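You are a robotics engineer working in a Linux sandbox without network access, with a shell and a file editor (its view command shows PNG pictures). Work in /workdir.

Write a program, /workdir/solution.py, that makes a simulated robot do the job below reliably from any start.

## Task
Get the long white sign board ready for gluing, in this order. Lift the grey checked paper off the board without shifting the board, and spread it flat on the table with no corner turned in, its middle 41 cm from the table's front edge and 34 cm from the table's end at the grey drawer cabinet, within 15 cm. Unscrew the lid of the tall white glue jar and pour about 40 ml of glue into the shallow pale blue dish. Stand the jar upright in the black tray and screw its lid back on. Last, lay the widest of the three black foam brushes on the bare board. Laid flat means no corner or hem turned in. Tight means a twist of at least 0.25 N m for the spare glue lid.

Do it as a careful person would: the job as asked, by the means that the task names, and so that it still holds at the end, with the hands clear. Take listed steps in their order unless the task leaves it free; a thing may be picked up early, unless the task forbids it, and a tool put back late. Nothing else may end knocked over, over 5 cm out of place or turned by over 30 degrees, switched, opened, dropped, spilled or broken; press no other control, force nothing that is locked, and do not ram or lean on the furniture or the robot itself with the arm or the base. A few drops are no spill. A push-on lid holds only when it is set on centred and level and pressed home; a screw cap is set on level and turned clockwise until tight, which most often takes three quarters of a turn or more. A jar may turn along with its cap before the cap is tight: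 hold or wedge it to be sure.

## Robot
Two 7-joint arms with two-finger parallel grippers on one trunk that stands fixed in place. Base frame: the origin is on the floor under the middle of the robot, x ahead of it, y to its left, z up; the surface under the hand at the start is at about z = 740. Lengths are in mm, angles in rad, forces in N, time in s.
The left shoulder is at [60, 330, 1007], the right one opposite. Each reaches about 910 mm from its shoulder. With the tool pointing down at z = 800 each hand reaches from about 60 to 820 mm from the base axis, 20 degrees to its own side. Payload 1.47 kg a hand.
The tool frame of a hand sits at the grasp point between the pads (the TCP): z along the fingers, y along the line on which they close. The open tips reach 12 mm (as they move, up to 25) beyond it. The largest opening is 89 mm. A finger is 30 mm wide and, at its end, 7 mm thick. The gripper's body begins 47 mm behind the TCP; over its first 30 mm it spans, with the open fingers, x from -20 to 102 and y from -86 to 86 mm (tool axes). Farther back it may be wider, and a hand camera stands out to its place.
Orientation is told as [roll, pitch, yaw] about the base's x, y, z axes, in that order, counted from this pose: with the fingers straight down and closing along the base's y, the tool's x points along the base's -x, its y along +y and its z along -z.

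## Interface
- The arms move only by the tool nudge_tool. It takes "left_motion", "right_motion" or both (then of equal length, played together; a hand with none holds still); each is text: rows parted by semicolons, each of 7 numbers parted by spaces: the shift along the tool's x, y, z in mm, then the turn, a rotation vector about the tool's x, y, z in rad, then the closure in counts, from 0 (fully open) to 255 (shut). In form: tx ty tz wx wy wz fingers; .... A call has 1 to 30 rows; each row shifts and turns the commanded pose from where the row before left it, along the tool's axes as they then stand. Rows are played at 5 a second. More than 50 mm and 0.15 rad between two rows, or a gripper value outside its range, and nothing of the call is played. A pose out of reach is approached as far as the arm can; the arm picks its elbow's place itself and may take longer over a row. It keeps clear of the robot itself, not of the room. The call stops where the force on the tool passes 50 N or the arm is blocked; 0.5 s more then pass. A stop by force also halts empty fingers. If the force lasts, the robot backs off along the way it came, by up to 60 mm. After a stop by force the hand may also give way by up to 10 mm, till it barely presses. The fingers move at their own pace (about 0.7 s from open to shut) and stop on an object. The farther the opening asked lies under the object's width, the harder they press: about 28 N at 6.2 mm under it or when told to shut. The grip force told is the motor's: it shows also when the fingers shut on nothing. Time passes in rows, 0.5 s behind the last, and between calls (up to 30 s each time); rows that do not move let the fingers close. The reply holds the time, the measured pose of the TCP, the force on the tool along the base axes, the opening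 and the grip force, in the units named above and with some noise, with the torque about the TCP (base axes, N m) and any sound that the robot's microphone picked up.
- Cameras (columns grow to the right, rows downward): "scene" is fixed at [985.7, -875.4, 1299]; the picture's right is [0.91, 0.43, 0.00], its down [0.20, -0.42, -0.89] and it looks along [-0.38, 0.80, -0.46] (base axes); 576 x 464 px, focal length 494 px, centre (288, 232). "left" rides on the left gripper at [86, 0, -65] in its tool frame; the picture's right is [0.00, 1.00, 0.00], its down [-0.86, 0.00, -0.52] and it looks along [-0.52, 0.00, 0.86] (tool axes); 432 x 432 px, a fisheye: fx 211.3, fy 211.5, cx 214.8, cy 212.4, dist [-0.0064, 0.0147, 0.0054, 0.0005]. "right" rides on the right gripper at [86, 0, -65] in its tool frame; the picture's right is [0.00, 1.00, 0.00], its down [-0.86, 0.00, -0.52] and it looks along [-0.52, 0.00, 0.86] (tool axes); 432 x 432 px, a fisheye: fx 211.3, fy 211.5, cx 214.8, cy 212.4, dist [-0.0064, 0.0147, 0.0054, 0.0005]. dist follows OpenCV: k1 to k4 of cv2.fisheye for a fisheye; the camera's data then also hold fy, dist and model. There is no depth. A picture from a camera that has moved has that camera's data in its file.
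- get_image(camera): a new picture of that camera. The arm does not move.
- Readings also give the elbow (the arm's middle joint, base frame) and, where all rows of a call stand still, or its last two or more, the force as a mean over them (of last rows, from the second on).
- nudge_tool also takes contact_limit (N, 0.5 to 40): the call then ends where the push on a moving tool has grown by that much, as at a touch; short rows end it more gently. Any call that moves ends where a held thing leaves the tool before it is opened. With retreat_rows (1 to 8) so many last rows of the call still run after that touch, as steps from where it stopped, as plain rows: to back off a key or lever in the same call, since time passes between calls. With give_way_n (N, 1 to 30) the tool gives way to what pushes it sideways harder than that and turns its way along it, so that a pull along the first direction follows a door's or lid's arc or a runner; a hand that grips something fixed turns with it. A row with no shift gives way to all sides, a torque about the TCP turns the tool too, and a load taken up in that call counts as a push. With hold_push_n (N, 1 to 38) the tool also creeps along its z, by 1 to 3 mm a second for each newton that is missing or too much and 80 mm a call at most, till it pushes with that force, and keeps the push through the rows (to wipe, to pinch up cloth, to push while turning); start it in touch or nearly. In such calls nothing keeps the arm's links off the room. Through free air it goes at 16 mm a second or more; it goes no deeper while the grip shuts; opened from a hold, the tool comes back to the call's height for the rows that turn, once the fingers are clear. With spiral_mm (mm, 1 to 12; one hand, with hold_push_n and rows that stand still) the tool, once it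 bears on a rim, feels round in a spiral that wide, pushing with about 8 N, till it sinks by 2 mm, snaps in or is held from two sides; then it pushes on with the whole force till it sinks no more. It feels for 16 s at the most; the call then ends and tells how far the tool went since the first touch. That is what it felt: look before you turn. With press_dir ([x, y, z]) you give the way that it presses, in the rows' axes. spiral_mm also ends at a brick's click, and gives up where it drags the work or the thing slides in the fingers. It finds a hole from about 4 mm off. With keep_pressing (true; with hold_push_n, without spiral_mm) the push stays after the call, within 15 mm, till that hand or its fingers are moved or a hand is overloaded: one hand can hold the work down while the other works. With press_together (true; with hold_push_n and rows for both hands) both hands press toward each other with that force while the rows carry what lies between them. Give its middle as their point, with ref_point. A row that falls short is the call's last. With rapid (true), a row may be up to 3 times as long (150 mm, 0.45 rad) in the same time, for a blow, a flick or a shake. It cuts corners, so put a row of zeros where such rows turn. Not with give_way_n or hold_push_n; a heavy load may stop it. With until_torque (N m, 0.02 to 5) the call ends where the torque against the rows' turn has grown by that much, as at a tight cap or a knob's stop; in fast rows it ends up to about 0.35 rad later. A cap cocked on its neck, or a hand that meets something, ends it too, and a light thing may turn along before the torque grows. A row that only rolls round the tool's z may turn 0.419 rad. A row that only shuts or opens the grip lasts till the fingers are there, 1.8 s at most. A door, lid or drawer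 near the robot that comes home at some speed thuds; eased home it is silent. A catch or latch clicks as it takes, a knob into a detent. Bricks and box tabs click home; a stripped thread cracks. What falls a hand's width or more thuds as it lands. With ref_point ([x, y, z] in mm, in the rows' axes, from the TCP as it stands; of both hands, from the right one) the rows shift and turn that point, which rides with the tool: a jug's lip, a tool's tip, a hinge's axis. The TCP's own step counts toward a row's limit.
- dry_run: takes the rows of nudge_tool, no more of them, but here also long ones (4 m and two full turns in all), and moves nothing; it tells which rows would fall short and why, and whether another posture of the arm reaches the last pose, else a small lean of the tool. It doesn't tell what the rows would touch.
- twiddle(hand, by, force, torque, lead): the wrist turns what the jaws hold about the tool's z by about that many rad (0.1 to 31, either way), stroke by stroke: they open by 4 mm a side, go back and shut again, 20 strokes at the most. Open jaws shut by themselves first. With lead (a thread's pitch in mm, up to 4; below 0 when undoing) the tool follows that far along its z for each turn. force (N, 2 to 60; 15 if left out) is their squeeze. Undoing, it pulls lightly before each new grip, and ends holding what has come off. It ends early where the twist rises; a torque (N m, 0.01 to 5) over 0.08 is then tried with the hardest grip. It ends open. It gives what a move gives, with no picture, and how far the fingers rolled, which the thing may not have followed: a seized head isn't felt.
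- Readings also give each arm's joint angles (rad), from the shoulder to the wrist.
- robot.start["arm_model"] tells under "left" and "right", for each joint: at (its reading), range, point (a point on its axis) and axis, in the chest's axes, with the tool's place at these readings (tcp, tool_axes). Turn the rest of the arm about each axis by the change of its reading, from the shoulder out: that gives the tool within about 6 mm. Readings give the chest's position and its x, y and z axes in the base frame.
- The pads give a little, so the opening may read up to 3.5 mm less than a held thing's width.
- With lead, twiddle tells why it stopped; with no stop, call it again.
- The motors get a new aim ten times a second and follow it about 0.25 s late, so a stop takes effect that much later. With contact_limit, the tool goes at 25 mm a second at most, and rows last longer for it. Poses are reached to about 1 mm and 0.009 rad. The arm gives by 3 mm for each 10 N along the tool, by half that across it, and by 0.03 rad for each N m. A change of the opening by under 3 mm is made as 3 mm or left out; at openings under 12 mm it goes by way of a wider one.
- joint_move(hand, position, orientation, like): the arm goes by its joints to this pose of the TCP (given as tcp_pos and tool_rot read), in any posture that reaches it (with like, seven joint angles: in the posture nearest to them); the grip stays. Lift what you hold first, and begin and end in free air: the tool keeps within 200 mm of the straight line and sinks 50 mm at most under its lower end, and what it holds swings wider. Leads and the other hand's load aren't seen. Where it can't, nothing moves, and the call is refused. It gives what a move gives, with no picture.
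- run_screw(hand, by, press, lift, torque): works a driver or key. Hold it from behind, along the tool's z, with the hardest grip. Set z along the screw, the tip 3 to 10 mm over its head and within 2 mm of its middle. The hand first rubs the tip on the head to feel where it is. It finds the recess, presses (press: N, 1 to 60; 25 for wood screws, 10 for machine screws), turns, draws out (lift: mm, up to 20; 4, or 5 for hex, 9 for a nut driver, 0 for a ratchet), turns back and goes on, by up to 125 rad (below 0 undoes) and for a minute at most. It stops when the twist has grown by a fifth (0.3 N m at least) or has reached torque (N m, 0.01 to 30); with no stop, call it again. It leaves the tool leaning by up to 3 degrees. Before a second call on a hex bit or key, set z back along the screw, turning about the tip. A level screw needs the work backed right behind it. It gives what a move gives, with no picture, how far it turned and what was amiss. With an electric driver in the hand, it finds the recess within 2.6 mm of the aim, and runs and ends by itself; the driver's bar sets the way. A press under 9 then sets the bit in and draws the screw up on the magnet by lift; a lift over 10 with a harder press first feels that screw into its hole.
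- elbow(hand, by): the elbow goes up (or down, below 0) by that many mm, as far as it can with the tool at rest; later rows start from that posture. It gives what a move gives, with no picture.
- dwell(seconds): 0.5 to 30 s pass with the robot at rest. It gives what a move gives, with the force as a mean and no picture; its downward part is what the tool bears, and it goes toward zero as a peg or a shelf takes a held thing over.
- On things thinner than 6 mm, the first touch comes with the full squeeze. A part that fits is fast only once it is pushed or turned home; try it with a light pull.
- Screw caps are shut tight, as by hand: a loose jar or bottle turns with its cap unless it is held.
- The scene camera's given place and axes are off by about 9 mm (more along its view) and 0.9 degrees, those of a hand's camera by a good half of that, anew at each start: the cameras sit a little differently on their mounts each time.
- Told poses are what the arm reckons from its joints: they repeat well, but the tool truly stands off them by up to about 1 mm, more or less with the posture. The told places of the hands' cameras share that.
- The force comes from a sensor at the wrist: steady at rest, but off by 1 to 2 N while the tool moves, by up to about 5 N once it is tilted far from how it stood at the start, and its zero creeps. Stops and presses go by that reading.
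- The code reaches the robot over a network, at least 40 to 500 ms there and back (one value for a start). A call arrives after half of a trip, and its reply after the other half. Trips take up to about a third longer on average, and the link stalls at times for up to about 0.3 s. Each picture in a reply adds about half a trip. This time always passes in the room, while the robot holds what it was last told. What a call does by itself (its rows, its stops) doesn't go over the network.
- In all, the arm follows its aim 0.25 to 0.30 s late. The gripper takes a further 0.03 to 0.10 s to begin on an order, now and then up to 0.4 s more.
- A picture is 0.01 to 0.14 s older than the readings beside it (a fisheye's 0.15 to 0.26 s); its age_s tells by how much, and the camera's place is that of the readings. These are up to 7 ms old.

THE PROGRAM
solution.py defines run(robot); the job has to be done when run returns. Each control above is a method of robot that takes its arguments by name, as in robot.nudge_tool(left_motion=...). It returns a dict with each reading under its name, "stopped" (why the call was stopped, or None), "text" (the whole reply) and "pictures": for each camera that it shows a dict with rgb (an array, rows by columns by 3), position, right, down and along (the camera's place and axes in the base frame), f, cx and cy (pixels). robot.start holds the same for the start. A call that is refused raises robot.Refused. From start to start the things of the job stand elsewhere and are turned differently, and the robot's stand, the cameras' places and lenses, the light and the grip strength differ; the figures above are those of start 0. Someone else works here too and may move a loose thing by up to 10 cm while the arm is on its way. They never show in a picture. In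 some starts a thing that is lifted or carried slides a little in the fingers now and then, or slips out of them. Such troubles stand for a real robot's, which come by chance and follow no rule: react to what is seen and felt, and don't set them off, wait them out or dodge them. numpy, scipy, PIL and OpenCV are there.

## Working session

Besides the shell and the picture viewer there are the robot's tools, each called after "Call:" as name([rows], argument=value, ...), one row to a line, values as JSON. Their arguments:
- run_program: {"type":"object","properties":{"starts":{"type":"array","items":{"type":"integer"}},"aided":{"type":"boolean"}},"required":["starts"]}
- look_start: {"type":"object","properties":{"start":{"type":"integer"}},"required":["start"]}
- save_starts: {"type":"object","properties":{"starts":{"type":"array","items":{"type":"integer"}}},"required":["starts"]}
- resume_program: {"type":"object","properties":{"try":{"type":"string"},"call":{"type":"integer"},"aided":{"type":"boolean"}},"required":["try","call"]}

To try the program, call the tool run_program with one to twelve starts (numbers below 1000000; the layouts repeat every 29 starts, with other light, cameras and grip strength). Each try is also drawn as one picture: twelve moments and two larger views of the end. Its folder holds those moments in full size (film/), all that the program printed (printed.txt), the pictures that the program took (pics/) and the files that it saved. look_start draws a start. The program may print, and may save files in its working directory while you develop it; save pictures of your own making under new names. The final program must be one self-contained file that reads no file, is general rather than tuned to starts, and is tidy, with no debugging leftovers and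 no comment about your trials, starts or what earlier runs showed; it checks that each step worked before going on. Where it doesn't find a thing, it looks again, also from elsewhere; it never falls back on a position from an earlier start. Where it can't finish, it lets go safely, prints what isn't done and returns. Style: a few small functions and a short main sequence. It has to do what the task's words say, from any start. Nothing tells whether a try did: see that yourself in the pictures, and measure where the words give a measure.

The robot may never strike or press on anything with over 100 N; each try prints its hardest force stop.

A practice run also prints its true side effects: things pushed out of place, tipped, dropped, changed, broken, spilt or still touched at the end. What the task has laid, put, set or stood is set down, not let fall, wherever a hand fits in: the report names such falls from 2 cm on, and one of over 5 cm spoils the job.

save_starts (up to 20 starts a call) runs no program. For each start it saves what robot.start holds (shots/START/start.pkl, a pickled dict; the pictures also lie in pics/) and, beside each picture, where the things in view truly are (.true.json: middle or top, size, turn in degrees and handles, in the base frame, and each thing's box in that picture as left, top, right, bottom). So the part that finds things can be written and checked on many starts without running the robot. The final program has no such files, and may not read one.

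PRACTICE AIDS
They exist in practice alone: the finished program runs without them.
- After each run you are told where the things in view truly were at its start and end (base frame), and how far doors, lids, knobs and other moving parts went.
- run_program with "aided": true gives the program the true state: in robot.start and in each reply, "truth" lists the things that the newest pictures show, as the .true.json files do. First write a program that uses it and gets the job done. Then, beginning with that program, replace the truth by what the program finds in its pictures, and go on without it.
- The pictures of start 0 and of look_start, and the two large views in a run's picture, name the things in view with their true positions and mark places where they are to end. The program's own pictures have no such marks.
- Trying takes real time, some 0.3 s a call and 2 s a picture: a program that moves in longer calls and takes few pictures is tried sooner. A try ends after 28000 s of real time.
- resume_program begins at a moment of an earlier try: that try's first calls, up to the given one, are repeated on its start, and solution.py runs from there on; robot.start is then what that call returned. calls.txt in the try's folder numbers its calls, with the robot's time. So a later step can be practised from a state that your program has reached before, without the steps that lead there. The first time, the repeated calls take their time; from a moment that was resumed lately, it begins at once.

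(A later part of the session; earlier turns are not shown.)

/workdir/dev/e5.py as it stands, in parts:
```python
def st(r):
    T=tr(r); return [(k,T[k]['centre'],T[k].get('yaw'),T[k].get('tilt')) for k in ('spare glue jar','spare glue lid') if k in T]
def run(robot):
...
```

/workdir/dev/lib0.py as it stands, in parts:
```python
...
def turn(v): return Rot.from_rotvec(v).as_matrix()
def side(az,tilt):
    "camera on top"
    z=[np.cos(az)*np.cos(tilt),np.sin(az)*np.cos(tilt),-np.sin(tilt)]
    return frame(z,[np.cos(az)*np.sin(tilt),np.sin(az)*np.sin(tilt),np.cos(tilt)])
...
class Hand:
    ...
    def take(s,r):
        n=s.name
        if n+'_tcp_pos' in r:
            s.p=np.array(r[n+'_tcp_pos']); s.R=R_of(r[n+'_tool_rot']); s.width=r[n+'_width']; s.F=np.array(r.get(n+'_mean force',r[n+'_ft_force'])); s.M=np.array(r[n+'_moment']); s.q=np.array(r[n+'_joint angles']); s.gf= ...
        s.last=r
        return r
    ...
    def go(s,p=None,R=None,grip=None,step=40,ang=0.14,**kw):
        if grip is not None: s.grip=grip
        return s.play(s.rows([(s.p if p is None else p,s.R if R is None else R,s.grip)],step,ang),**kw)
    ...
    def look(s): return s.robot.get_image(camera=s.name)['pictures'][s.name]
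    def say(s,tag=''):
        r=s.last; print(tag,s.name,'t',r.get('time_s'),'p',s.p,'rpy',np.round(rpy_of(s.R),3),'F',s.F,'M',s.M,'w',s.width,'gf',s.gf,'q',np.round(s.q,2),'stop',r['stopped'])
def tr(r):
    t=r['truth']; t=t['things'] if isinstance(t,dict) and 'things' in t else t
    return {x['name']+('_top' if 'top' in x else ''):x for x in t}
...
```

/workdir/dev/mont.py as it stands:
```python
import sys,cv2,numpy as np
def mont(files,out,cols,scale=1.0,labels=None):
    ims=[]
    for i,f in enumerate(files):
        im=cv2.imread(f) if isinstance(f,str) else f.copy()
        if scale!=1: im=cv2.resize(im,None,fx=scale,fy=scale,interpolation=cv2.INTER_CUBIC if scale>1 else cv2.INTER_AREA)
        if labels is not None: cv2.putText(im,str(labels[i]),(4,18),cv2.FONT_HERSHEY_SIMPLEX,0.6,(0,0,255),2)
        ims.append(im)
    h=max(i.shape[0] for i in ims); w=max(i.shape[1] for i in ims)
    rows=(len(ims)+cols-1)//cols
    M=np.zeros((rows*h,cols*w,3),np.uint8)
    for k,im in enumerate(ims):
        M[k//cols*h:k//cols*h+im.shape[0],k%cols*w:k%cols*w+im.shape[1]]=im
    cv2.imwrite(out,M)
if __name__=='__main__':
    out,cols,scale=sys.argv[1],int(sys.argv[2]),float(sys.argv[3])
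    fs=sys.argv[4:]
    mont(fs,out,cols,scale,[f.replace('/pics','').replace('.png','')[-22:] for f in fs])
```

```bash
cd /workdir; grep -v "^\[{" runs/009_start0/printed.txt | sed 's/ q \[.*stop/ stop/; s/spare glue //g' | cut -c1-200 | grep -v "^left_\|^right_\|^chest"; python3 dev/mont.py v/a.png 3 1.3 $(ls runs/009_start0/pics/*.png | tail -5) 
```

```text
 right t 20.6 p [ 438.4 -298.7  846.2] rpy [0.002 0.    1.19 ] F [-0.1 -0.1 -0.2] M [ 0.02 -0.01  0.  ] w 62.8 gf 0.1 stop None
grip right t 22.5 p [ 438.3 -299.   846.3] rpy [0.003 0.    1.192] F [-0.73  0.12  0.24] M [ 0.   -0.02  0.  ] w 50.4 gf 28.1 stop None
  t right t 23.7 p [ 438.3 -299.1  846.3] rpy [0.004 0.    1.248] F [-0.5  0.2  0.4] M [-0.01 -0.04 -0.45] w 50.4 gf 27.9 stop None
  t right t 24.8 p [ 438.3 -299.1  846.3] rpy [0.003 0.    1.328] F [-0.3  0.2  0.2] M [ 0.03 -0.02 -0.43] w 50.4 gf 27.5 stop None
  t right t 25.9 p [ 438.2 -299.1  846.4] rpy [0.004 0.    1.407] F [-0.1  0.6  0.2] M [-0.04  0.01 -0.34] w 50.4 gf 27.5 stop None
  t right t 27.0 p [ 438.1 -299.1  846.4] rpy [0.005 0.    1.487] F [-0.1  0.2  0. ] M [ 0.    0.01 -0.26] w 50.4 gf 27.9 stop None
turned right t 28.7 p [ 437.9 -298.6  847.1] rpy [0.004 0.    2.393] F [-3.4 -0.7  3.9] M [-0.06  0.18 -0.06] w 50.4 gf 27.8 stop None
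[('jar', [438.0, -299.0, 788.0], 153.0, 0), ('lid', [438.0, -299.0, 832.0], -138.0, 0)]
pull right t 30.4 p [ 437.8 -298.7  848.2] rpy [4.000e-03 2.000e-03 2.391e+00] F [-1.21 -1.19 -3.64] M [-0.06  0.01 -0.02] w 50.4 gf 27.4 stop None
[('jar', [438.0, -300.0, 789.0], 153.0, 0), ('lid', [438.0, -300.0, 834.0], -138.0, 0)]
grip right t 36.9 p [ 438.2 -298.6  846.3] rpy [0.002 0.    1.19 ] F [-0.22  0.16  0.16] M [-0.04 -0.04  0.  ] w 49.7 gf 28.0 stop None
turned right t 38.6 p [ 438.2 -298.8  846.9] rpy [ 4.000e-03 -2.000e-03  2.391e+00] F [-1.5  0.5  0.7] M [-0.05  0.06 -0.02] w 49.7 gf 27.2 stop None
[('jar', [439.0, -299.0, 788.0], 153.0, 0), ('lid', [439.0, -299.0, 833.0], -69.0, 0)]
pull right t 40.4 p [ 438.4 -298.8  848.4] rpy [0.005 0.    2.388] F [-1.79 -0.69 -3.83] M [-0.14  0.    0.  ] w 49.7 gf 27.5 stop None
[('jar', [439.0, -299.0, 790.0], 153.0, 0), ('lid', [439.0, -299.0, 834.0], -69.0, 0)]
grip right t 46.5 p [ 438.4 -298.9  846.9] rpy [0.004 0.    1.194] F [-0.38  0.05  0.43] M [0.05 0.01 0.01] w 50.8 gf 28.3 stop None
turned right t 48.3 p [ 437.8 -299.   847.5] rpy [2.000e-03 0.000e+00 2.393e+00] F [-1.2 -0.3  0.5] M [-0.11  0.12 -0.04] w 50.8 gf 27.4 stop None
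[('jar', [439.0, -299.0, 788.0], 153.0, 0), ('lid', [438.0, -299.0, 833.0], -1.0, 0)]
pull right t 50.0 p [ 438.  -298.7  849.1] rpy [0.003 0.    2.391] F [-1.34 -1.55 -3.38] M [-0.23  0.21 -0.03] w 50.8 gf 27.9 stop None
[('jar', [439.0, -299.0, 790.0], 153.0, 0), ('lid', [438.0, -299.0, 835.0], -1.0, 0)]
grip right t 56.4 p [ 438.  -299.   847.7] rpy [ 0.004 -0.002  1.192] F [-0.08  0.25  0.2 ] M [-0.04  0.03  0.01] w 50.4 gf 27.7 stop None
turned right t 58.2 p [ 438.  -299.   848.5] rpy [ 2.000e-03 -0.000e+00  2.398e+00] F [-2.2 -0.3  3.3] M [-0.09  0.12 -0.04] w 50.4 gf 27.8 stop None
[('jar', [438.0, -299.0, 788.0], 153.0, 0), ('lid', [438.0, -299.0, 834.0], 68.0, 0)]
pull right t 59.8 p [ 438.  -298.9  849.5] rpy [0.004 0.    2.395] F [-1.61 -1.44 -2.61] M [-0.04  0.04  0.  ] w 50.4 gf 27.7 stop None
[('jar', [438.0, -299.0, 789.0], 153.0, 0), ('lid', [438.0, -299.0, 835.0], 68.0, 0)]
grip right t 66.1 p [ 438.2 -298.9  847.3] rpy [0.002 0.    1.189] F [-0.27  0.19  0.17] M [0.01 0.01 0.  ] w 49.7 gf 27.5 stop None
turned right t 67.8 p [ 438.5 -298.9  848. ] rpy [ 5.000e-03 -2.000e-03  2.389e+00] F [-2.3 -0.5  0.7] M [-0.07  0.07 -0.02] w 49.7 gf 27.4 stop None
[('jar', [438.0, -299.0, 788.0], 153.0, 0), ('lid', [438.0, -299.0, 835.0], 137.0, 0)]
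pull right t 69.5 p [ 437.8 -299.3  849.5] rpy [0.005 0.    2.386] F [-0.83 -1.43 -4.05] M [-0.05  0.05 -0.01] w 49.7 gf 27.8 stop None
[('jar', [438.0, -300.0, 790.0], 153.0, 0), ('lid', [438.0, -300.0, 836.0], 137.0, 0)]
grip right t 75.4 p [ 438.3 -299.3  848. ] rpy [ 0.005 -0.002  1.192] F [-0.21  0.39  0.26] M [-0.01  0.01  0.  ] w 50.4 gf 27.2 stop None
turned right t 77.1 p [ 438.2 -299.2  848.2] rpy [ 4.000e-03 -2.000e-03  2.393e+00] F [-0.7  0.  -0.2] M [-0.02  0.04  0.  ] w 50.4 gf 28.0 stop None
[('jar', [438.0, -299.0, 788.0], 153.0, 0), ('lid', [439.0, -299.0, 835.0], -154.0, 0)]
pull right t 78.7 p [ 438.3 -298.8  851.6] rpy [ 4.000e-03 -2.000e-03  2.391e+00] F [-0.41 -0.05 -0.07] M [-0.04 -0.04  0.  ] w 50.4 gf 27.7 stop None
[('jar', [437.0, -300.0, 788.0], 153.0, 0), ('lid', [439.0, -299.0, 838.0], -154.0, 0)]
 right t 80.2 p [ 438.6 -298.8  881.9] rpy [ 4.000e-03 -2.000e-03  2.391e+00] F [-0.1  0.1  0. ] M [-0.02 -0.02  0.  ] w 50.4 gf 28.2 stop None
time_s: 80.2
right joints allow a turn about the tool's z of: [2.269, -4.014]
```

View /workdir/v/a.png

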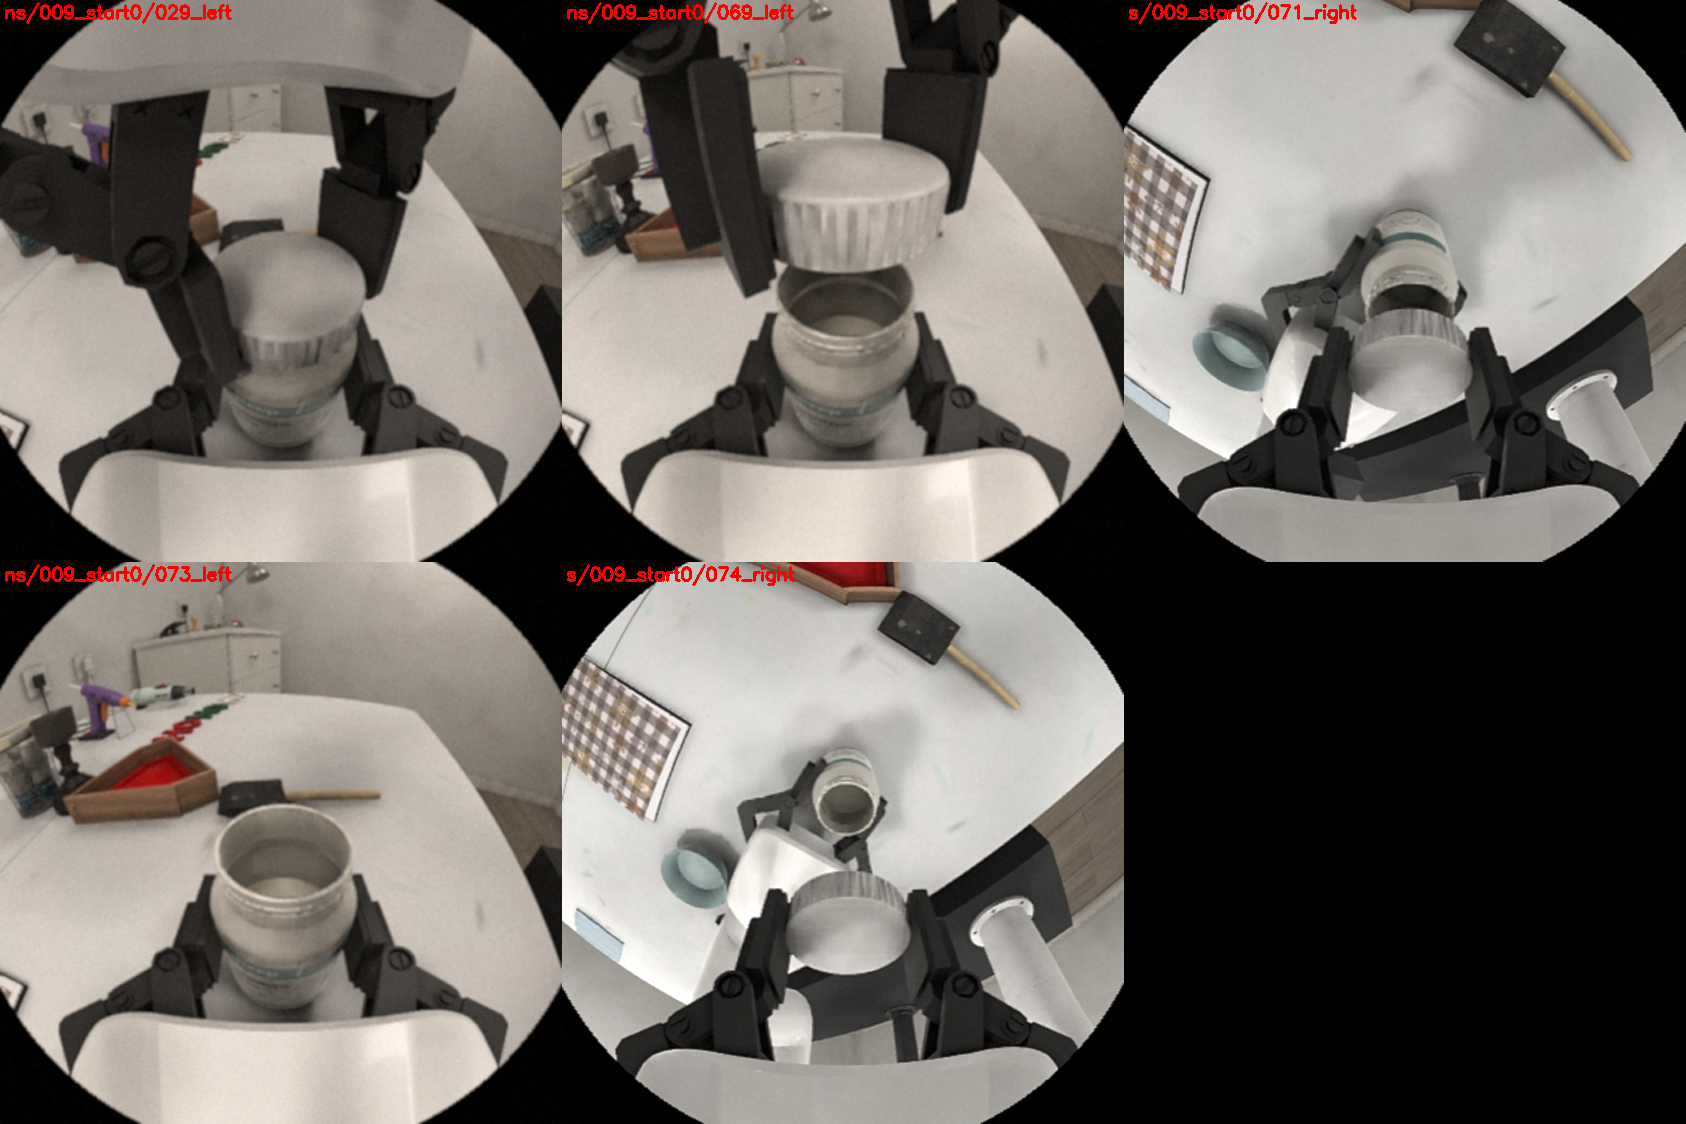

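```bash
cd /workdir/dev; cat > e6.py <<'E'
def run(robot):
    L,H=Hand(robot,'left'),Hand(robot,'right'); L.grip=255; H.grip=255
    T=tr(robot.start); D=np.array(T['glue dish']['centre'])
    az=-1.7; tilt=0.175; d=np.array([np.cos(az),np.sin(az),0]); e=np.array([-d[1],d[0],0]); up=np.array([0,0,1.])
    RH=side(1.45,0.9); cam=D+[0,0,-10]+np.array([-15,-130,150]); H.go([439,-330,1000]); H.go(cam-RH@[86,0,-65]+[0,-60,60],RH); H.say(); H.look()
    L.go(L.p+[0,0,65],step=15); L.say()
    def pose(th):
        c=np.array([D[0],D[1],858])-e*(41*np.sin(th)+22*np.cos(th)+5)
        return c-10*d, turn(-d*th)@side(az,tilt)
    L.go(*pose(0),step=15); L.say(); L.look(); H.look()
    for deg in (20,30,40,45,50,55,60,64,68,72,76,80):
        L.go(*pose(np.radians(deg)),ang=0.04); L.take(robot.dwell(seconds=2)); L.say(deg); L.look(); H.look()
        T=tr(L.last); print(T['glue dish'],T.get('spare glue jar'))
    L.go(*pose(0),ang=0.1); L.take(robot.dwell(seconds=2)); L.say(); L.look(); H.look()
E
cat lib0.py e6.py > ../solution.py; tail -3 ../runs/009_start0/calls.txt
```

```text
57 83.1 s nudge_tool
58 83.5 s get_image
59 84.2 s get_image
```

Call:
resume_program(try="009_start0", call=57, aided=true)

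```text
start 0: the program ran to its end; ended at 172 s after 59 calls; force stops 0; side effects: spare glue jar tipped; spilled 69 ml or g; spare glue jar is still touched; spare glue jar/cap is still touched; something was spilt; picture: runs/010_start0/film.png
truly, at the start (base frame, mm): long gingham paper middle [736.0, -119.0, 745.0], its own corners [[588.0, -60.0, 745.0], [605.0, -209.0, 745.0], [884.0, -177.0, 745.0], [867.0, -28.0, 745.0]], 100% lying open; left of the table top [635.0, 170.0, 740.0], turned -90.0 degrees; spare glue jar middle [439.0, -299.0, 788.0], turned 153.0 degrees; glue dish middle [480.0, -60.0, 757.0], turned -90.0 degrees; black drip tray top [342.0, -46.0, 743.0], turned -18.0 degrees; wide foam brush middle [422.0, -481.0, 746.0], turned 18.0 degrees; long sign board middle [822.0, -104.0, 742.0], turned -80.0 degrees; spare glue lid middle [439.0, -299.0, 832.0], turned 153.0 degrees; black drip tray middle [342.0, -48.0, 748.0], turned -18.0 degrees; wide foam brush head middle [497.0, -457.0, 747.0]; house-shaped wooden box middle [643.0, -439.0, 758.0], turned -130.0 degrees; red house plaque middle [639.0, -443.0, 749.0], turned -130.0 degrees; black candle holder middle [737.0, -430.0, 799.0], turned -90.0 degrees; masking tape roll middle [818.0, -412.0, 849.0], turned -55.0 degrees; blue rag middle [589.0, 416.0, 743.0], its own corners [[507.0, 486.0, 743.0], [519.0, 339.0, 743.0], [665.0, 347.0, 746.0], [654.0, 494.0, 743.0]], 100% lying open
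truly, at the end (base frame, mm): long gingham paper middle [736.0, -119.0, 745.0], its own corners [[588.0, -60.0, 745.0], [605.0, -209.0, 745.0], [884.0, -177.0, 745.0], [867.0, -28.0, 745.0]], 100% lying open; left of the table top [635.0, 170.0, 740.0], turned -90.0 degrees; spare glue jar middle [453.0, -54.0, 853.0], turned 170.0 degrees; glue dish middle [480.0, -60.0, 757.0], turned -90.0 degrees; black drip tray top [342.0, -46.0, 743.0], turned -18.0 degrees; wide foam brush middle [422.0, -481.0, 746.0], turned 18.0 degrees; long sign board middle [822.0, -104.0, 742.0], turned -80.0 degrees; spare glue lid middle [464.0, -258.0, 854.0], turned -21.0 degrees; black drip tray middle [342.0, -48.0, 748.0], turned -18.0 degrees; wide foam brush head middle [497.0, -457.0, 747.0]; house-shaped wooden box middle [643.0, -439.0, 758.0], turned -130.0 degrees; red house plaque middle [639.0, -443.0, 749.0], turned -130.0 degrees; black candle holder middle [737.0, -430.0, 799.0], turned -90.0 degrees; round foam dauber head middle [802.0, -422.0, 804.0]; short foam dauber head middle [817.0, -392.0, 793.0]; masking tape roll middle [818.0, -412.0, 849.0], turned -55.0 degrees
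t_top_z': [823.0, 889.0]}
64 left t 141.8 p [430.6 -43.6 858.7] rpy [1.489 0.449 2.821] F [ 0.47  0.84 -0.71] M [-0.04 -0.01 -0.06] w 54.5 gf 28.0 q [ 0.47  0.61 -0.17  2.09  1.62  1.57 -1.57] stop None
{'name': 'glue dish', 'centre': [480.0, -60.0, 757.0], 'size': [104.0, 101.0, 33.0], 'yaw': -90.0, 'tilt': 0, 'foot_top_z': [740.0, 773.0]} {'name': 'spare glue jar', 'centre': [425.0, -50.0, 857.0], 'size': [56.0, 56.0, 96.0], 'yaw': 2.0, 'tilt': 89, 'foot_top_z': [822.0, 891.0]}
68 left t 147.1 p [430.  -44.  857.7] rpy [1.496 0.374 2.822] F [ 0.57  0.48 -0.4 ] M [ 0.01 -0.01 -0.08] w 54.5 gf 27.9 q [ 0.46  0.61 -0.16  2.09  1.62  1.58 -1.49] stop None
{'name': 'glue dish', 'centre': [480.0, -60.0, 757.0], 'size': [104.0, 101.0, 33.0], 'yaw': -90.0, 'tilt': 0, 'foot_top_z': [740.0, 773.0]} {'name': 'spare glue jar', 'centre': [424.0, -51.0, 856.0], 'size': [56.0, 56.0, 96.0], 'yaw': -2.0, 'tilt': 89, 'foot_top_z': [821.0, 892.0]}
72 left t 152.3 p [431.  -43.4 858.1] rpy [1.513 0.311 2.829] F [ 0.56  0.66 -0.31] M [ 0.03 -0.03 -0.07] w 54.5 gf 27.3 q [ 0.46  0.62 -0.16  2.08  1.61  1.59 -1.43] stop None
{'name': 'glue dish', 'centre': [480.0, -60.0, 757.0], 'size': [104.0, 101.0, 33.0], 'yaw': -90.0, 'tilt': 0, 'foot_top_z': [740.0, 773.0]} {'name': 'spare glue jar', 'centre': [425.0, -50.0, 857.0], 'size': [56.0, 56.0, 96.0], 'yaw': -2.0, 'tilt': 89, 'foot_top_z': [820.0, 894.0]}
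76 left t 157.6 p [431.9 -43.  858. ] rpy [1.534 0.241 2.834] F [ 0.48  0.35 -0.72] M [-0.05  0.   -0.09] w 54.5 gf 27.7 q [ 0.44  0.64 -0.15  2.06  1.61  1.61 -1.37] stop None
{'name': 'glue dish', 'centre': [480.0, -60.0, 757.0], 'size': [104.0, 101.0, 33.0], 'yaw': -90.0, 'tilt': 0, 'foot_top_z': [740.0, 773.0]} {'name': 'spare glue jar', 'centre': [426.0, -50.0, 857.0], 'size': [56.0, 56.0, 96.0], 'yaw': -2.0, 'tilt': 89, 'foot_top_z': [819.0, 895.0]}
80 left t 162.9 p [432.4 -44.2 857.6] rpy [1.538 0.174 2.836] F [ 0.65  0.7  -0.8 ] M [-0.06  0.01 -0.09] w 54.5 gf 28.0 q [ 0.44  0.65 -0.15  2.06  1.61  1.61 -1.3 ] stop None
{'name': 'glue dish', 'centre': [480.0, -60.0, 757.0], 'size': [104.0, 101.0, 33.0], 'yaw': -90.0, 'tilt': 0, 'foot_top_z': [740.0, 773.0]} {'name': 'spare glue jar', 'centre': [426.0, -51.0, 857.0], 'size': [56.0, 56.0, 96.0], 'yaw': -4.0, 'tilt': 90, 'foot_top_z': [819.0, 895.0]}
 left t 170.5 p [454.  -46.4 858.1] rpy [0.028 1.394 1.466] F [ 0.4   0.47 -0.44] M [-0.02 -0.01 -0.08] w 54.5 gf 27.8 q [ 0.52  0.52 -0.18  2.16  1.73  1.39 -2.65] stop None
```

```bash
cd /workdir; grep -o "^[0-9]* left t [0-9.]*\|F \[[^]]*\] M \[[^]]*\]\|'spare glue jar', 'centre[^}]*" runs/010_start0/printed.txt | paste - - - | cut -c1-220| head -12; ls runs/010_start0/pics/*.png | wc -l;  python3 dev/mont.py v/a.png 5 0.8 $(ls runs/010_start0/pics/*left.png | tail -14) ;  python3 dev/mont.py v/b.png 5 0.8 $(ls runs/010_start0/pics/*right.png | tail -15) 
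```

```text
F [-3.3  0.3  5.7] M [ 0.05  0.06 -0.08]	 left t 92.4	F [ 0.1  1.  -1.3] M [ 0.    0.   -0.06]
 left t 96.4	F [ 0.6  0.7 -0.8] M [-0.04  0.   -0.09]	20 left t 103.2
F [ 0.7   0.68 -0.78] M [-0.03  0.   -0.12]	'spare glue jar', 'centre': [439.0, -52.0, 854.0], 'size': [56.0, 56.0, 96.0], 'yaw': 169.0, 'tilt': 87, 'foot_top_z': [813.0, 895.0]	30 left t 109.0
F [ 0.77  0.32 -0.44] M [ 0.01 -0.01 -0.13]	'spare glue jar', 'centre': [434.0, -51.0, 854.0], 'size': [56.0, 56.0, 96.0], 'yaw': 168.0, 'tilt': 87, 'foot_top_z': [815.0, 892.0]	40 left t 114.9
F [ 0.28  0.45 -0.64] M [-0.02 -0.01 -0.05]	'spare glue jar', 'centre': [430.0, -51.0, 854.0], 'size': [56.0, 56.0, 96.0], 'yaw': 163.0, 'tilt': 88, 'foot_top_z': [819.0, 890.0]	45 left t 120.3
F [ 0.56  0.61 -0.83] M [-0.05 -0.01 -0.06]	'spare glue jar', 'centre': [428.0, -51.0, 854.0], 'size': [56.0, 56.0, 96.0], 'yaw': 158.0, 'tilt': 88, 'foot_top_z': [822.0, 887.0]	50 left t 125.7
F [ 0.24  0.65 -0.54] M [-0.03 -0.01 -0.01]	'spare glue jar', 'centre': [426.0, -50.0, 855.0], 'size': [56.0, 56.0, 96.0], 'yaw': 117.0, 'tilt': 88, 'foot_top_z': [825.0, 886.0]	55 left t 131.1
F [ 0.55  0.36 -0.71] M [-0.05  0.01 -0.09]	'spare glue jar', 'centre': [426.0, -50.0, 855.0], 'size': [56.0, 56.0, 96.0], 'yaw': 23.0, 'tilt': 88, 'foot_top_z': [825.0, 886.0]	60 left t 136.6
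F [ 0.45  0.38 -0.68] M [-0.02 -0.01 -0.07]	'spare glue jar', 'centre': [425.0, -50.0, 856.0], 'size': [56.0, 56.0, 96.0], 'yaw': 4.0, 'tilt': 89, 'foot_top_z': [823.0, 889.0]	64 left t 141.8
F [ 0.47  0.84 -0.71] M [-0.04 -0.01 -0.06]	'spare glue jar', 'centre': [425.0, -50.0, 857.0], 'size': [56.0, 56.0, 96.0], 'yaw': 2.0, 'tilt': 89, 'foot_top_z': [822.0, 891.0]	68 left t 147.1
F [ 0.57  0.48 -0.4 ] M [ 0.01 -0.01 -0.08]	'spare glue jar', 'centre': [424.0, -51.0, 856.0], 'size': [56.0, 56.0, 96.0], 'yaw': -2.0, 'tilt': 89, 'foot_top_z': [821.0, 892.0]	72 left t 152.3
F [ 0.56  0.66 -0.31] M [ 0.03 -0.03 -0.07]	'spare glue jar', 'centre': [425.0, -50.0, 857.0], 'size': [56.0, 56.0, 96.0], 'yaw': -2.0, 'tilt': 89, 'foot_top_z': [820.0, 894.0]	76 left t 157.6
29
```

View /workdir/v/a.png

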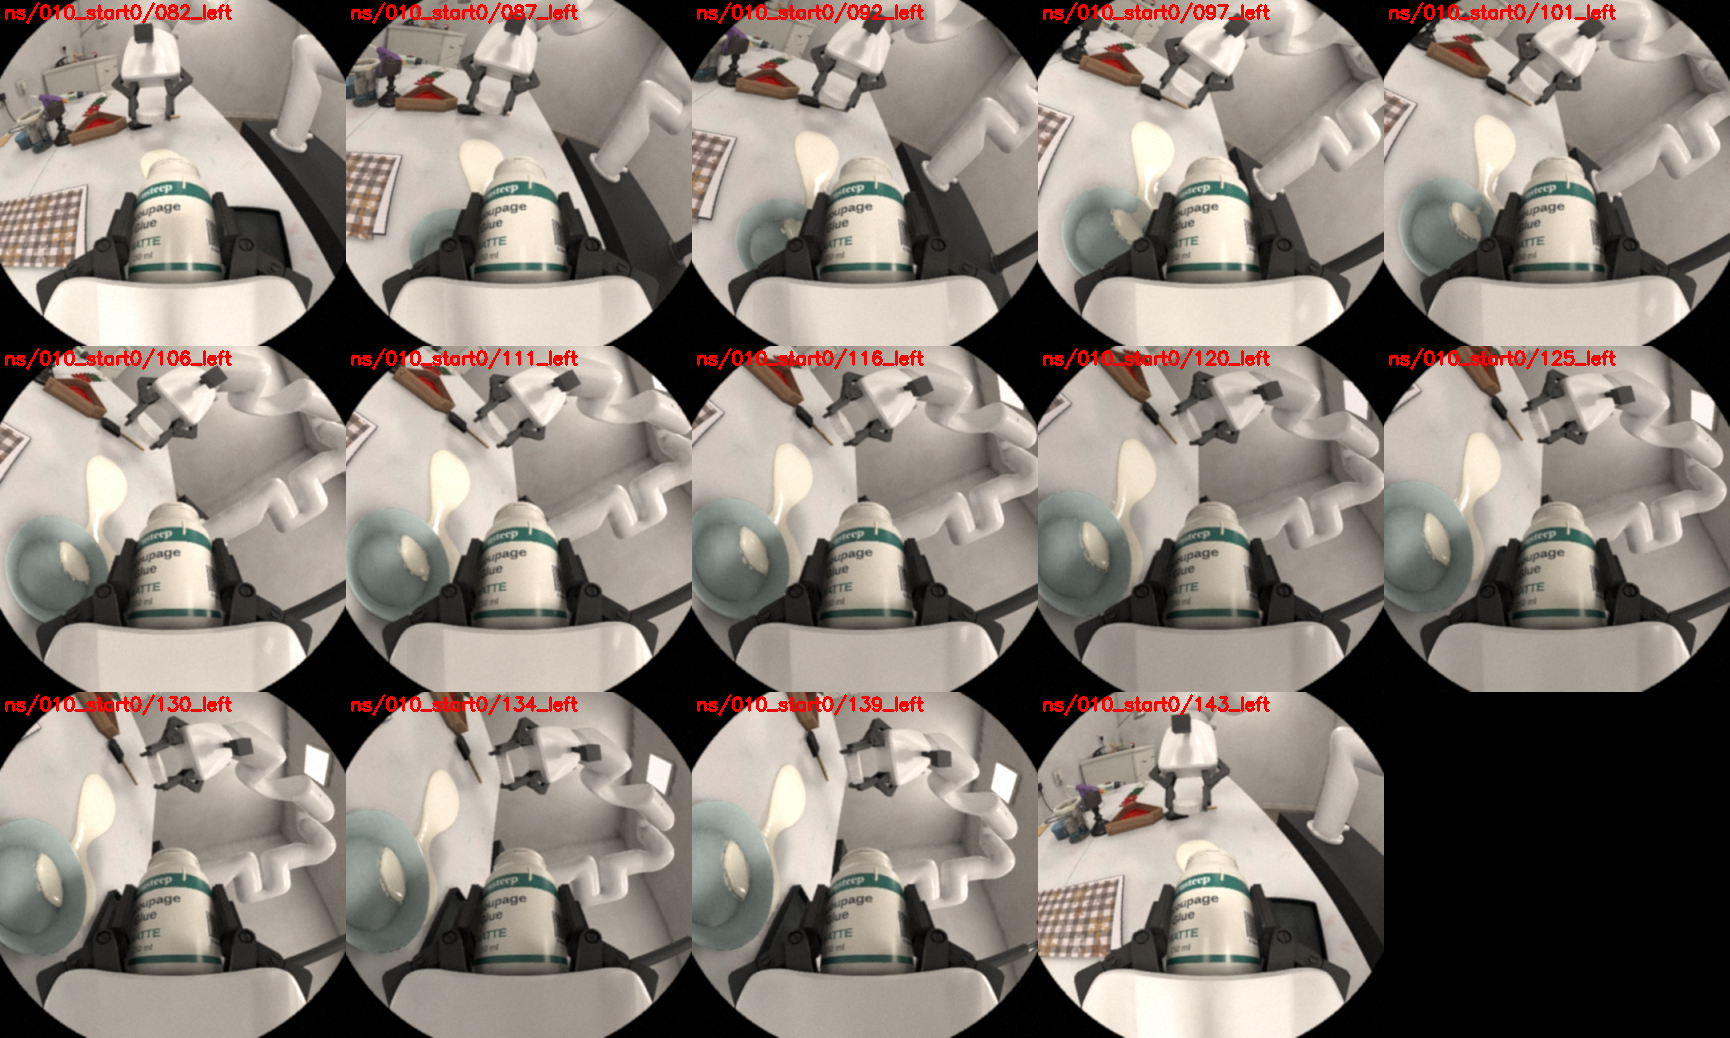

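View /workdir/v/b.png

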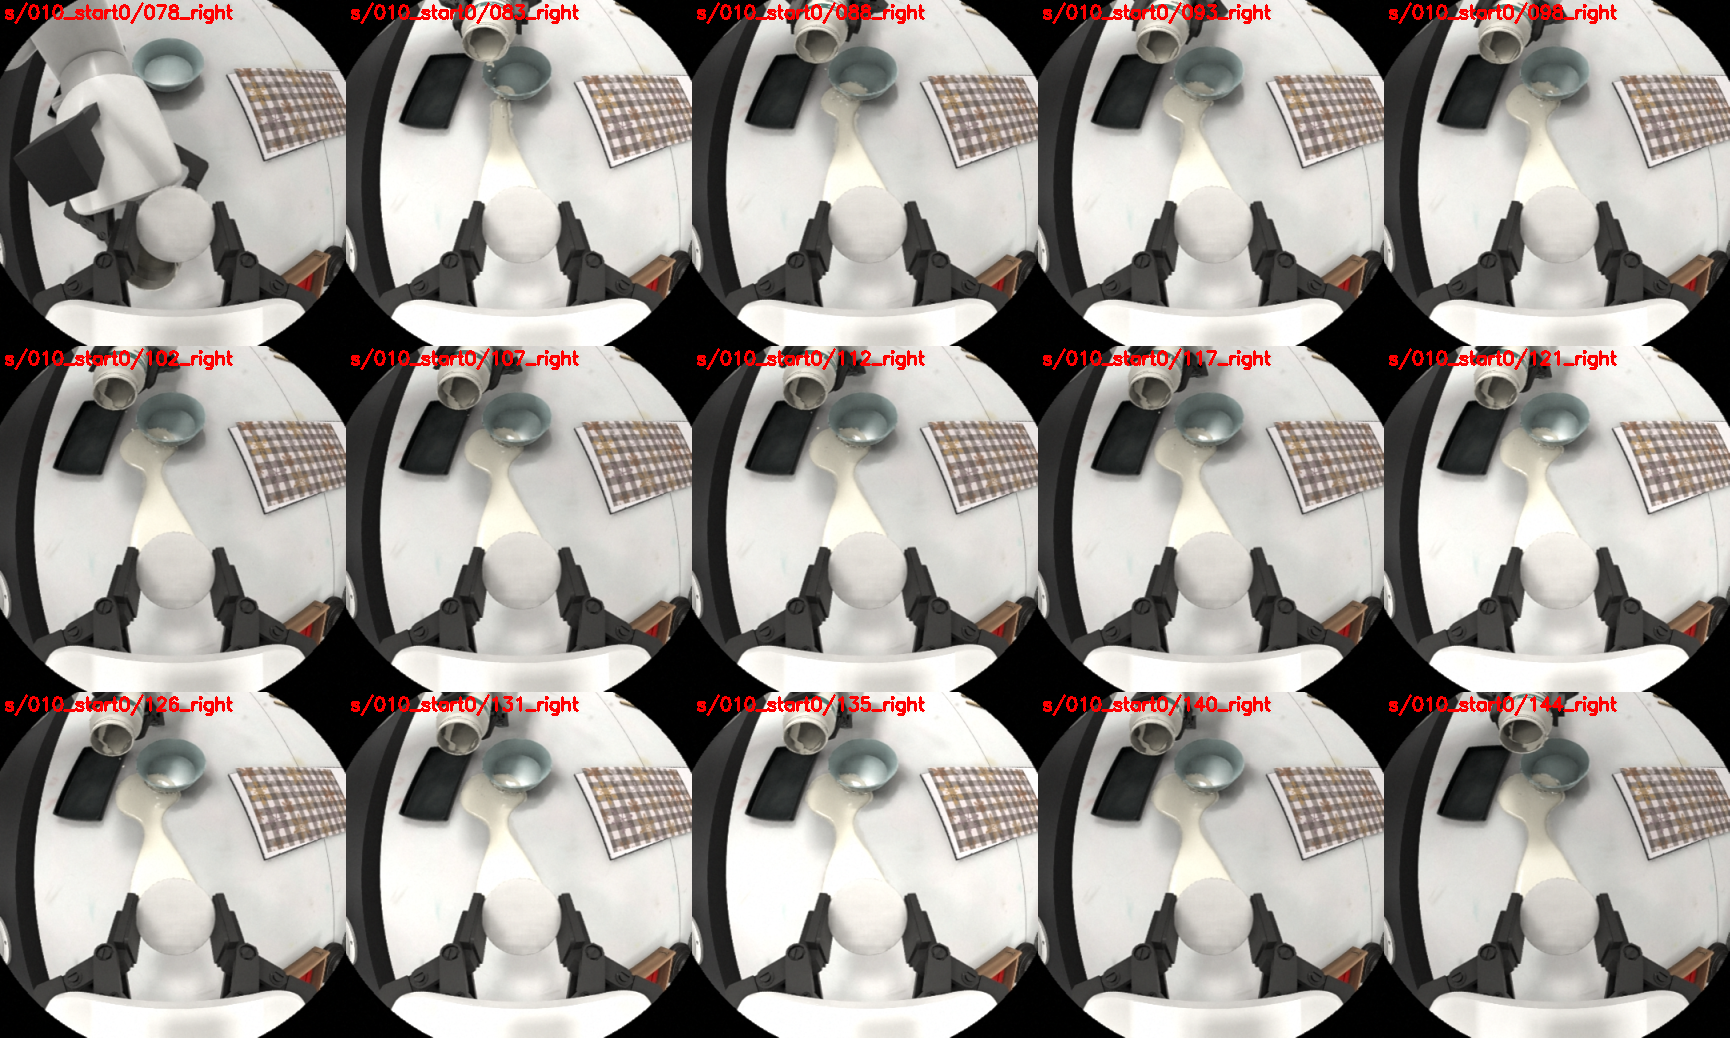

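```bash
cd /workdir/dev; cat > e6.py <<'E'
def run(robot):
    L,H=Hand(robot,'left'),Hand(robot,'right'); L.grip=255; H.grip=255
    T=tr(robot.start); D=np.array(T['glue dish']['centre'])
    az=-1.7; tilt=0.175; d=np.array([np.cos(az),np.sin(az),0]); e=np.array([-d[1],d[0],0]); up=np.array([0,0,1.])
    H.go([439,-430,1000])
    L.go(L.p+[0,0,65],step=15); L.say()
    def pose(th):
        c=np.array([D[0],D[1],858])-e*(41*np.sin(th)+22*np.cos(th)+5)
        return c-10*d, turn(-d*th)@side(az,tilt)
    L.go(*pose(0),step=15); L.say(); L.look()
    RH=side(1.57,0.5); cam=D+np.array([0,-150,170]); H.go(cam-RH@[86,0,-65]+[0,-60,60],RH); H.go(cam-RH@[86,0,-65],RH); H.say(); H.look()
    for deg in (40,55,60,64,68,72,75,78,81,84,87,90):
        L.go(*pose(np.radians(deg)),ang=0.04); L.take(robot.dwell(seconds=2)); print(deg,L.last['time_s'],L.F,L.M); L.look(); H.look()
        T=tr(L.last); print(T.get('spare glue jar'))
    L.go(*pose(0),ang=0.1); L.take(robot.dwell(seconds=2)); L.say(); L.look(); H.look()
E
cat lib0.py e6.py > ../solution.py
```

```text
(no output)
```

Call:
resume_program(try="009_start0", call=57, aided=true)

```text
start 0: the program ran to its end; ended at 175 s after 59 calls; force stops 0; side effects: spare glue jar is still touched; spare glue jar/cap is still touched; picture: runs/011_start0/film.png
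truly, at the start (base frame, mm): long gingham paper middle [736.0, -119.0, 745.0], its own corners [[588.0, -60.0, 745.0], [605.0, -209.0, 745.0], [884.0, -177.0, 745.0], [867.0, -28.0, 745.0]], 100% lying open; left of the table top [635.0, 170.0, 740.0], turned -90.0 degrees; spare glue jar middle [439.0, -299.0, 788.0], turned 153.0 degrees; glue dish middle [480.0, -60.0, 757.0], turned -90.0 degrees; black drip tray top [342.0, -46.0, 743.0], turned -18.0 degrees; wide foam brush middle [422.0, -481.0, 746.0], turned 18.0 degrees; long sign board middle [822.0, -104.0, 742.0], turned -80.0 degrees; spare glue lid middle [439.0, -299.0, 832.0], turned 153.0 degrees; black drip tray middle [342.0, -48.0, 748.0], turned -18.0 degrees; wide foam brush head middle [497.0, -457.0, 747.0]; house-shaped wooden box middle [643.0, -439.0, 758.0], turned -130.0 degrees; red house plaque middle [639.0, -443.0, 749.0], turned -130.0 degrees; black candle holder middle [737.0, -430.0, 799.0], turned -90.0 degrees; masking tape roll middle [818.0, -412.0, 849.0], turned -55.0 degrees; blue rag middle [589.0, 416.0, 743.0], its own corners [[507.0, 486.0, 743.0], [519.0, 339.0, 743.0], [665.0, 347.0, 746.0], [654.0, 494.0, 743.0]], 100% lying open
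truly, at the end (base frame, mm): long gingham paper middle [736.0, -119.0, 745.0], its own corners [[588.0, -60.0, 745.0], [605.0, -209.0, 745.0], [884.0, -177.0, 745.0], [867.0, -28.0, 745.0]], 100% lying open; left of the table top [635.0, 170.0, 740.0], turned -90.0 degrees; spare glue jar middle [453.0, -56.0, 851.0], turned 133.0 degrees; glue dish middle [480.0, -60.0, 757.0], turned -90.0 degrees; black drip tray top [342.0, -46.0, 743.0], turned -18.0 degrees; wide foam brush middle [422.0, -481.0, 746.0], turned 18.0 degrees; long sign board middle [822.0, -104.0, 742.0], turned -80.0 degrees; spare glue lid middle [480.0, -183.0, 815.0], turned -8.0 degrees; black drip tray middle [342.0, -48.0, 748.0], turned -18.0 degrees; wide foam brush head middle [497.0, -457.0, 747.0]; house-shaped wooden box middle [643.0, -439.0, 758.0], turned -130.0 degrees; red house plaque middle [639.0, -443.0, 749.0], turned -130.0 degrees; black candle holder middle [737.0, -430.0, 799.0], turned -90.0 degrees; short foam dauber head middle [817.0, -392.0, 793.0]; round foam dauber head middle [802.0, -422.0, 804.0]; short foam dauber middle [817.0, -392.0, 758.0], turned -90.0 degrees
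 stop None
40 106.2 [ 0.63  0.37 -1.24] [ 0.01 -0.02 -0.12]
{'name': 'spare glue jar', 'centre': [428.0, -53.0, 853.0], 'size': [56.0, 56.0, 96.0], 'yaw': 125.0, 'tilt': 40, 'foot_top_z': [791.0, 915.0]}
55 112.4 [ 0.68  0.64 -1.42] [-0.02 -0.03 -0.11]
{'name': 'spare glue jar', 'centre': [423.0, -52.0, 855.0], 'size': [56.0, 56.0, 96.0], 'yaw': 117.0, 'tilt': 55, 'foot_top_z': [795.0, 914.0]}
60 118.0 [ 0.61  0.7  -1.35] [-0.02 -0.02 -0.09]
{'name': 'spare glue jar', 'centre': [423.0, -53.0, 855.0], 'size': [56.0, 56.0, 96.0], 'yaw': 114.0, 'tilt': 60, 'foot_top_z': [796.0, 913.0]}
64 123.3 [ 0.67  0.72 -1.22] [ 0.   -0.03 -0.06]
{'name': 'spare glue jar', 'centre': [422.0, -53.0, 855.0], 'size': [56.0, 56.0, 96.0], 'yaw': 111.0, 'tilt': 64, 'foot_top_z': [798.0, 911.0]}
68 128.6 [ 0.36  0.52 -1.24] [ 0.01 -0.04 -0.04]
{'name': 'spare glue jar', 'centre': [422.0, -52.0, 855.0], 'size': [56.0, 56.0, 96.0], 'yaw': 107.0, 'tilt': 68, 'foot_top_z': [801.0, 910.0]}
72 133.8 [ 0.7   0.44 -1.01] [ 0.03 -0.03 -0.1 ]
{'name': 'spare glue jar', 'centre': [423.0, -53.0, 856.0], 'size': [56.0, 56.0, 96.0], 'yaw': 103.0, 'tilt': 72, 'foot_top_z': [804.0, 909.0]}
75 139.1 [ 0.71  0.75 -0.92] [ 0.01 -0.03 -0.08]
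{'name': 'spare glue jar', 'centre': [423.0, -52.0, 856.0], 'size': [56.0, 56.0, 96.0], 'yaw': 100.0, 'tilt': 75, 'foot_top_z': [806.0, 907.0]}
78 144.3 [ 0.36  0.58 -0.83] [ 0.02 -0.03 -0.04]
{'name': 'spare glue jar', 'centre': [424.0, -53.0, 857.0], 'size': [56.0, 56.0, 96.0], 'yaw': 97.0, 'tilt': 78, 'foot_top_z': [808.0, 906.0]}
81 149.7 [ 0.74  0.57 -0.67] [ 0.03 -0.04 -0.1 ]
{'name': 'spare glue jar', 'centre': [425.0, -53.0, 857.0], 'size': [56.0, 56.0, 96.0], 'yaw': 93.0, 'tilt': 81, 'foot_top_z': [811.0, 904.0]}
84 155.1 [ 0.64  0.53 -0.7 ] [-0.01 -0.02 -0.09]
{'name': 'spare glue jar', 'centre': [425.0, -52.0, 857.0], 'size': [56.0, 56.0, 96.0], 'yaw': 90.0, 'tilt': 84, 'foot_top_z': [813.0, 902.0]}
87 160.4 [ 0.77  0.48 -0.58] [ 0.   -0.02 -0.12]
{'name': 'spare glue jar', 'centre': [426.0, -54.0, 858.0], 'size': [56.0, 56.0, 96.0], 'yaw': 86.0, 'tilt': 87, 'foot_top_z': [816.0, 900.0]}
90 165.6 [ 0.65  0.45 -0.79] [-0.05  0.   -0.1 ]
{'name': 'spare glue jar', 'centre': [427.0, -54.0, 858.0], 'size': [56.0, 56.0, 96.0], 'yaw': 82.0, 'tilt': 90, 'foot_top_z': [819.0, 898.0]}
 left t 173.7 p [454.6 -46.2 857.6] rpy [-0.032  1.394  1.41 ] F [ 0.42  0.45 -0.1 ] M [ 0.05 -0.02 -0.08] w 54.5 gf 27.1 q [ 0.54  0.52 -0.2   2.16  1.74  1.4  -2.66] stop None
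```

```bash
cd /workdir; R=$(ls -d runs/* | tail -1); python3 dev/mont.py v/a.png 5 0.8 $(ls $R/pics/*left.png | tail -14) ;  python3 dev/mont.py v/b.png 5 0.8 $(ls $R/pics/*right.png | tail -14) 
```

```text
(no output)
```

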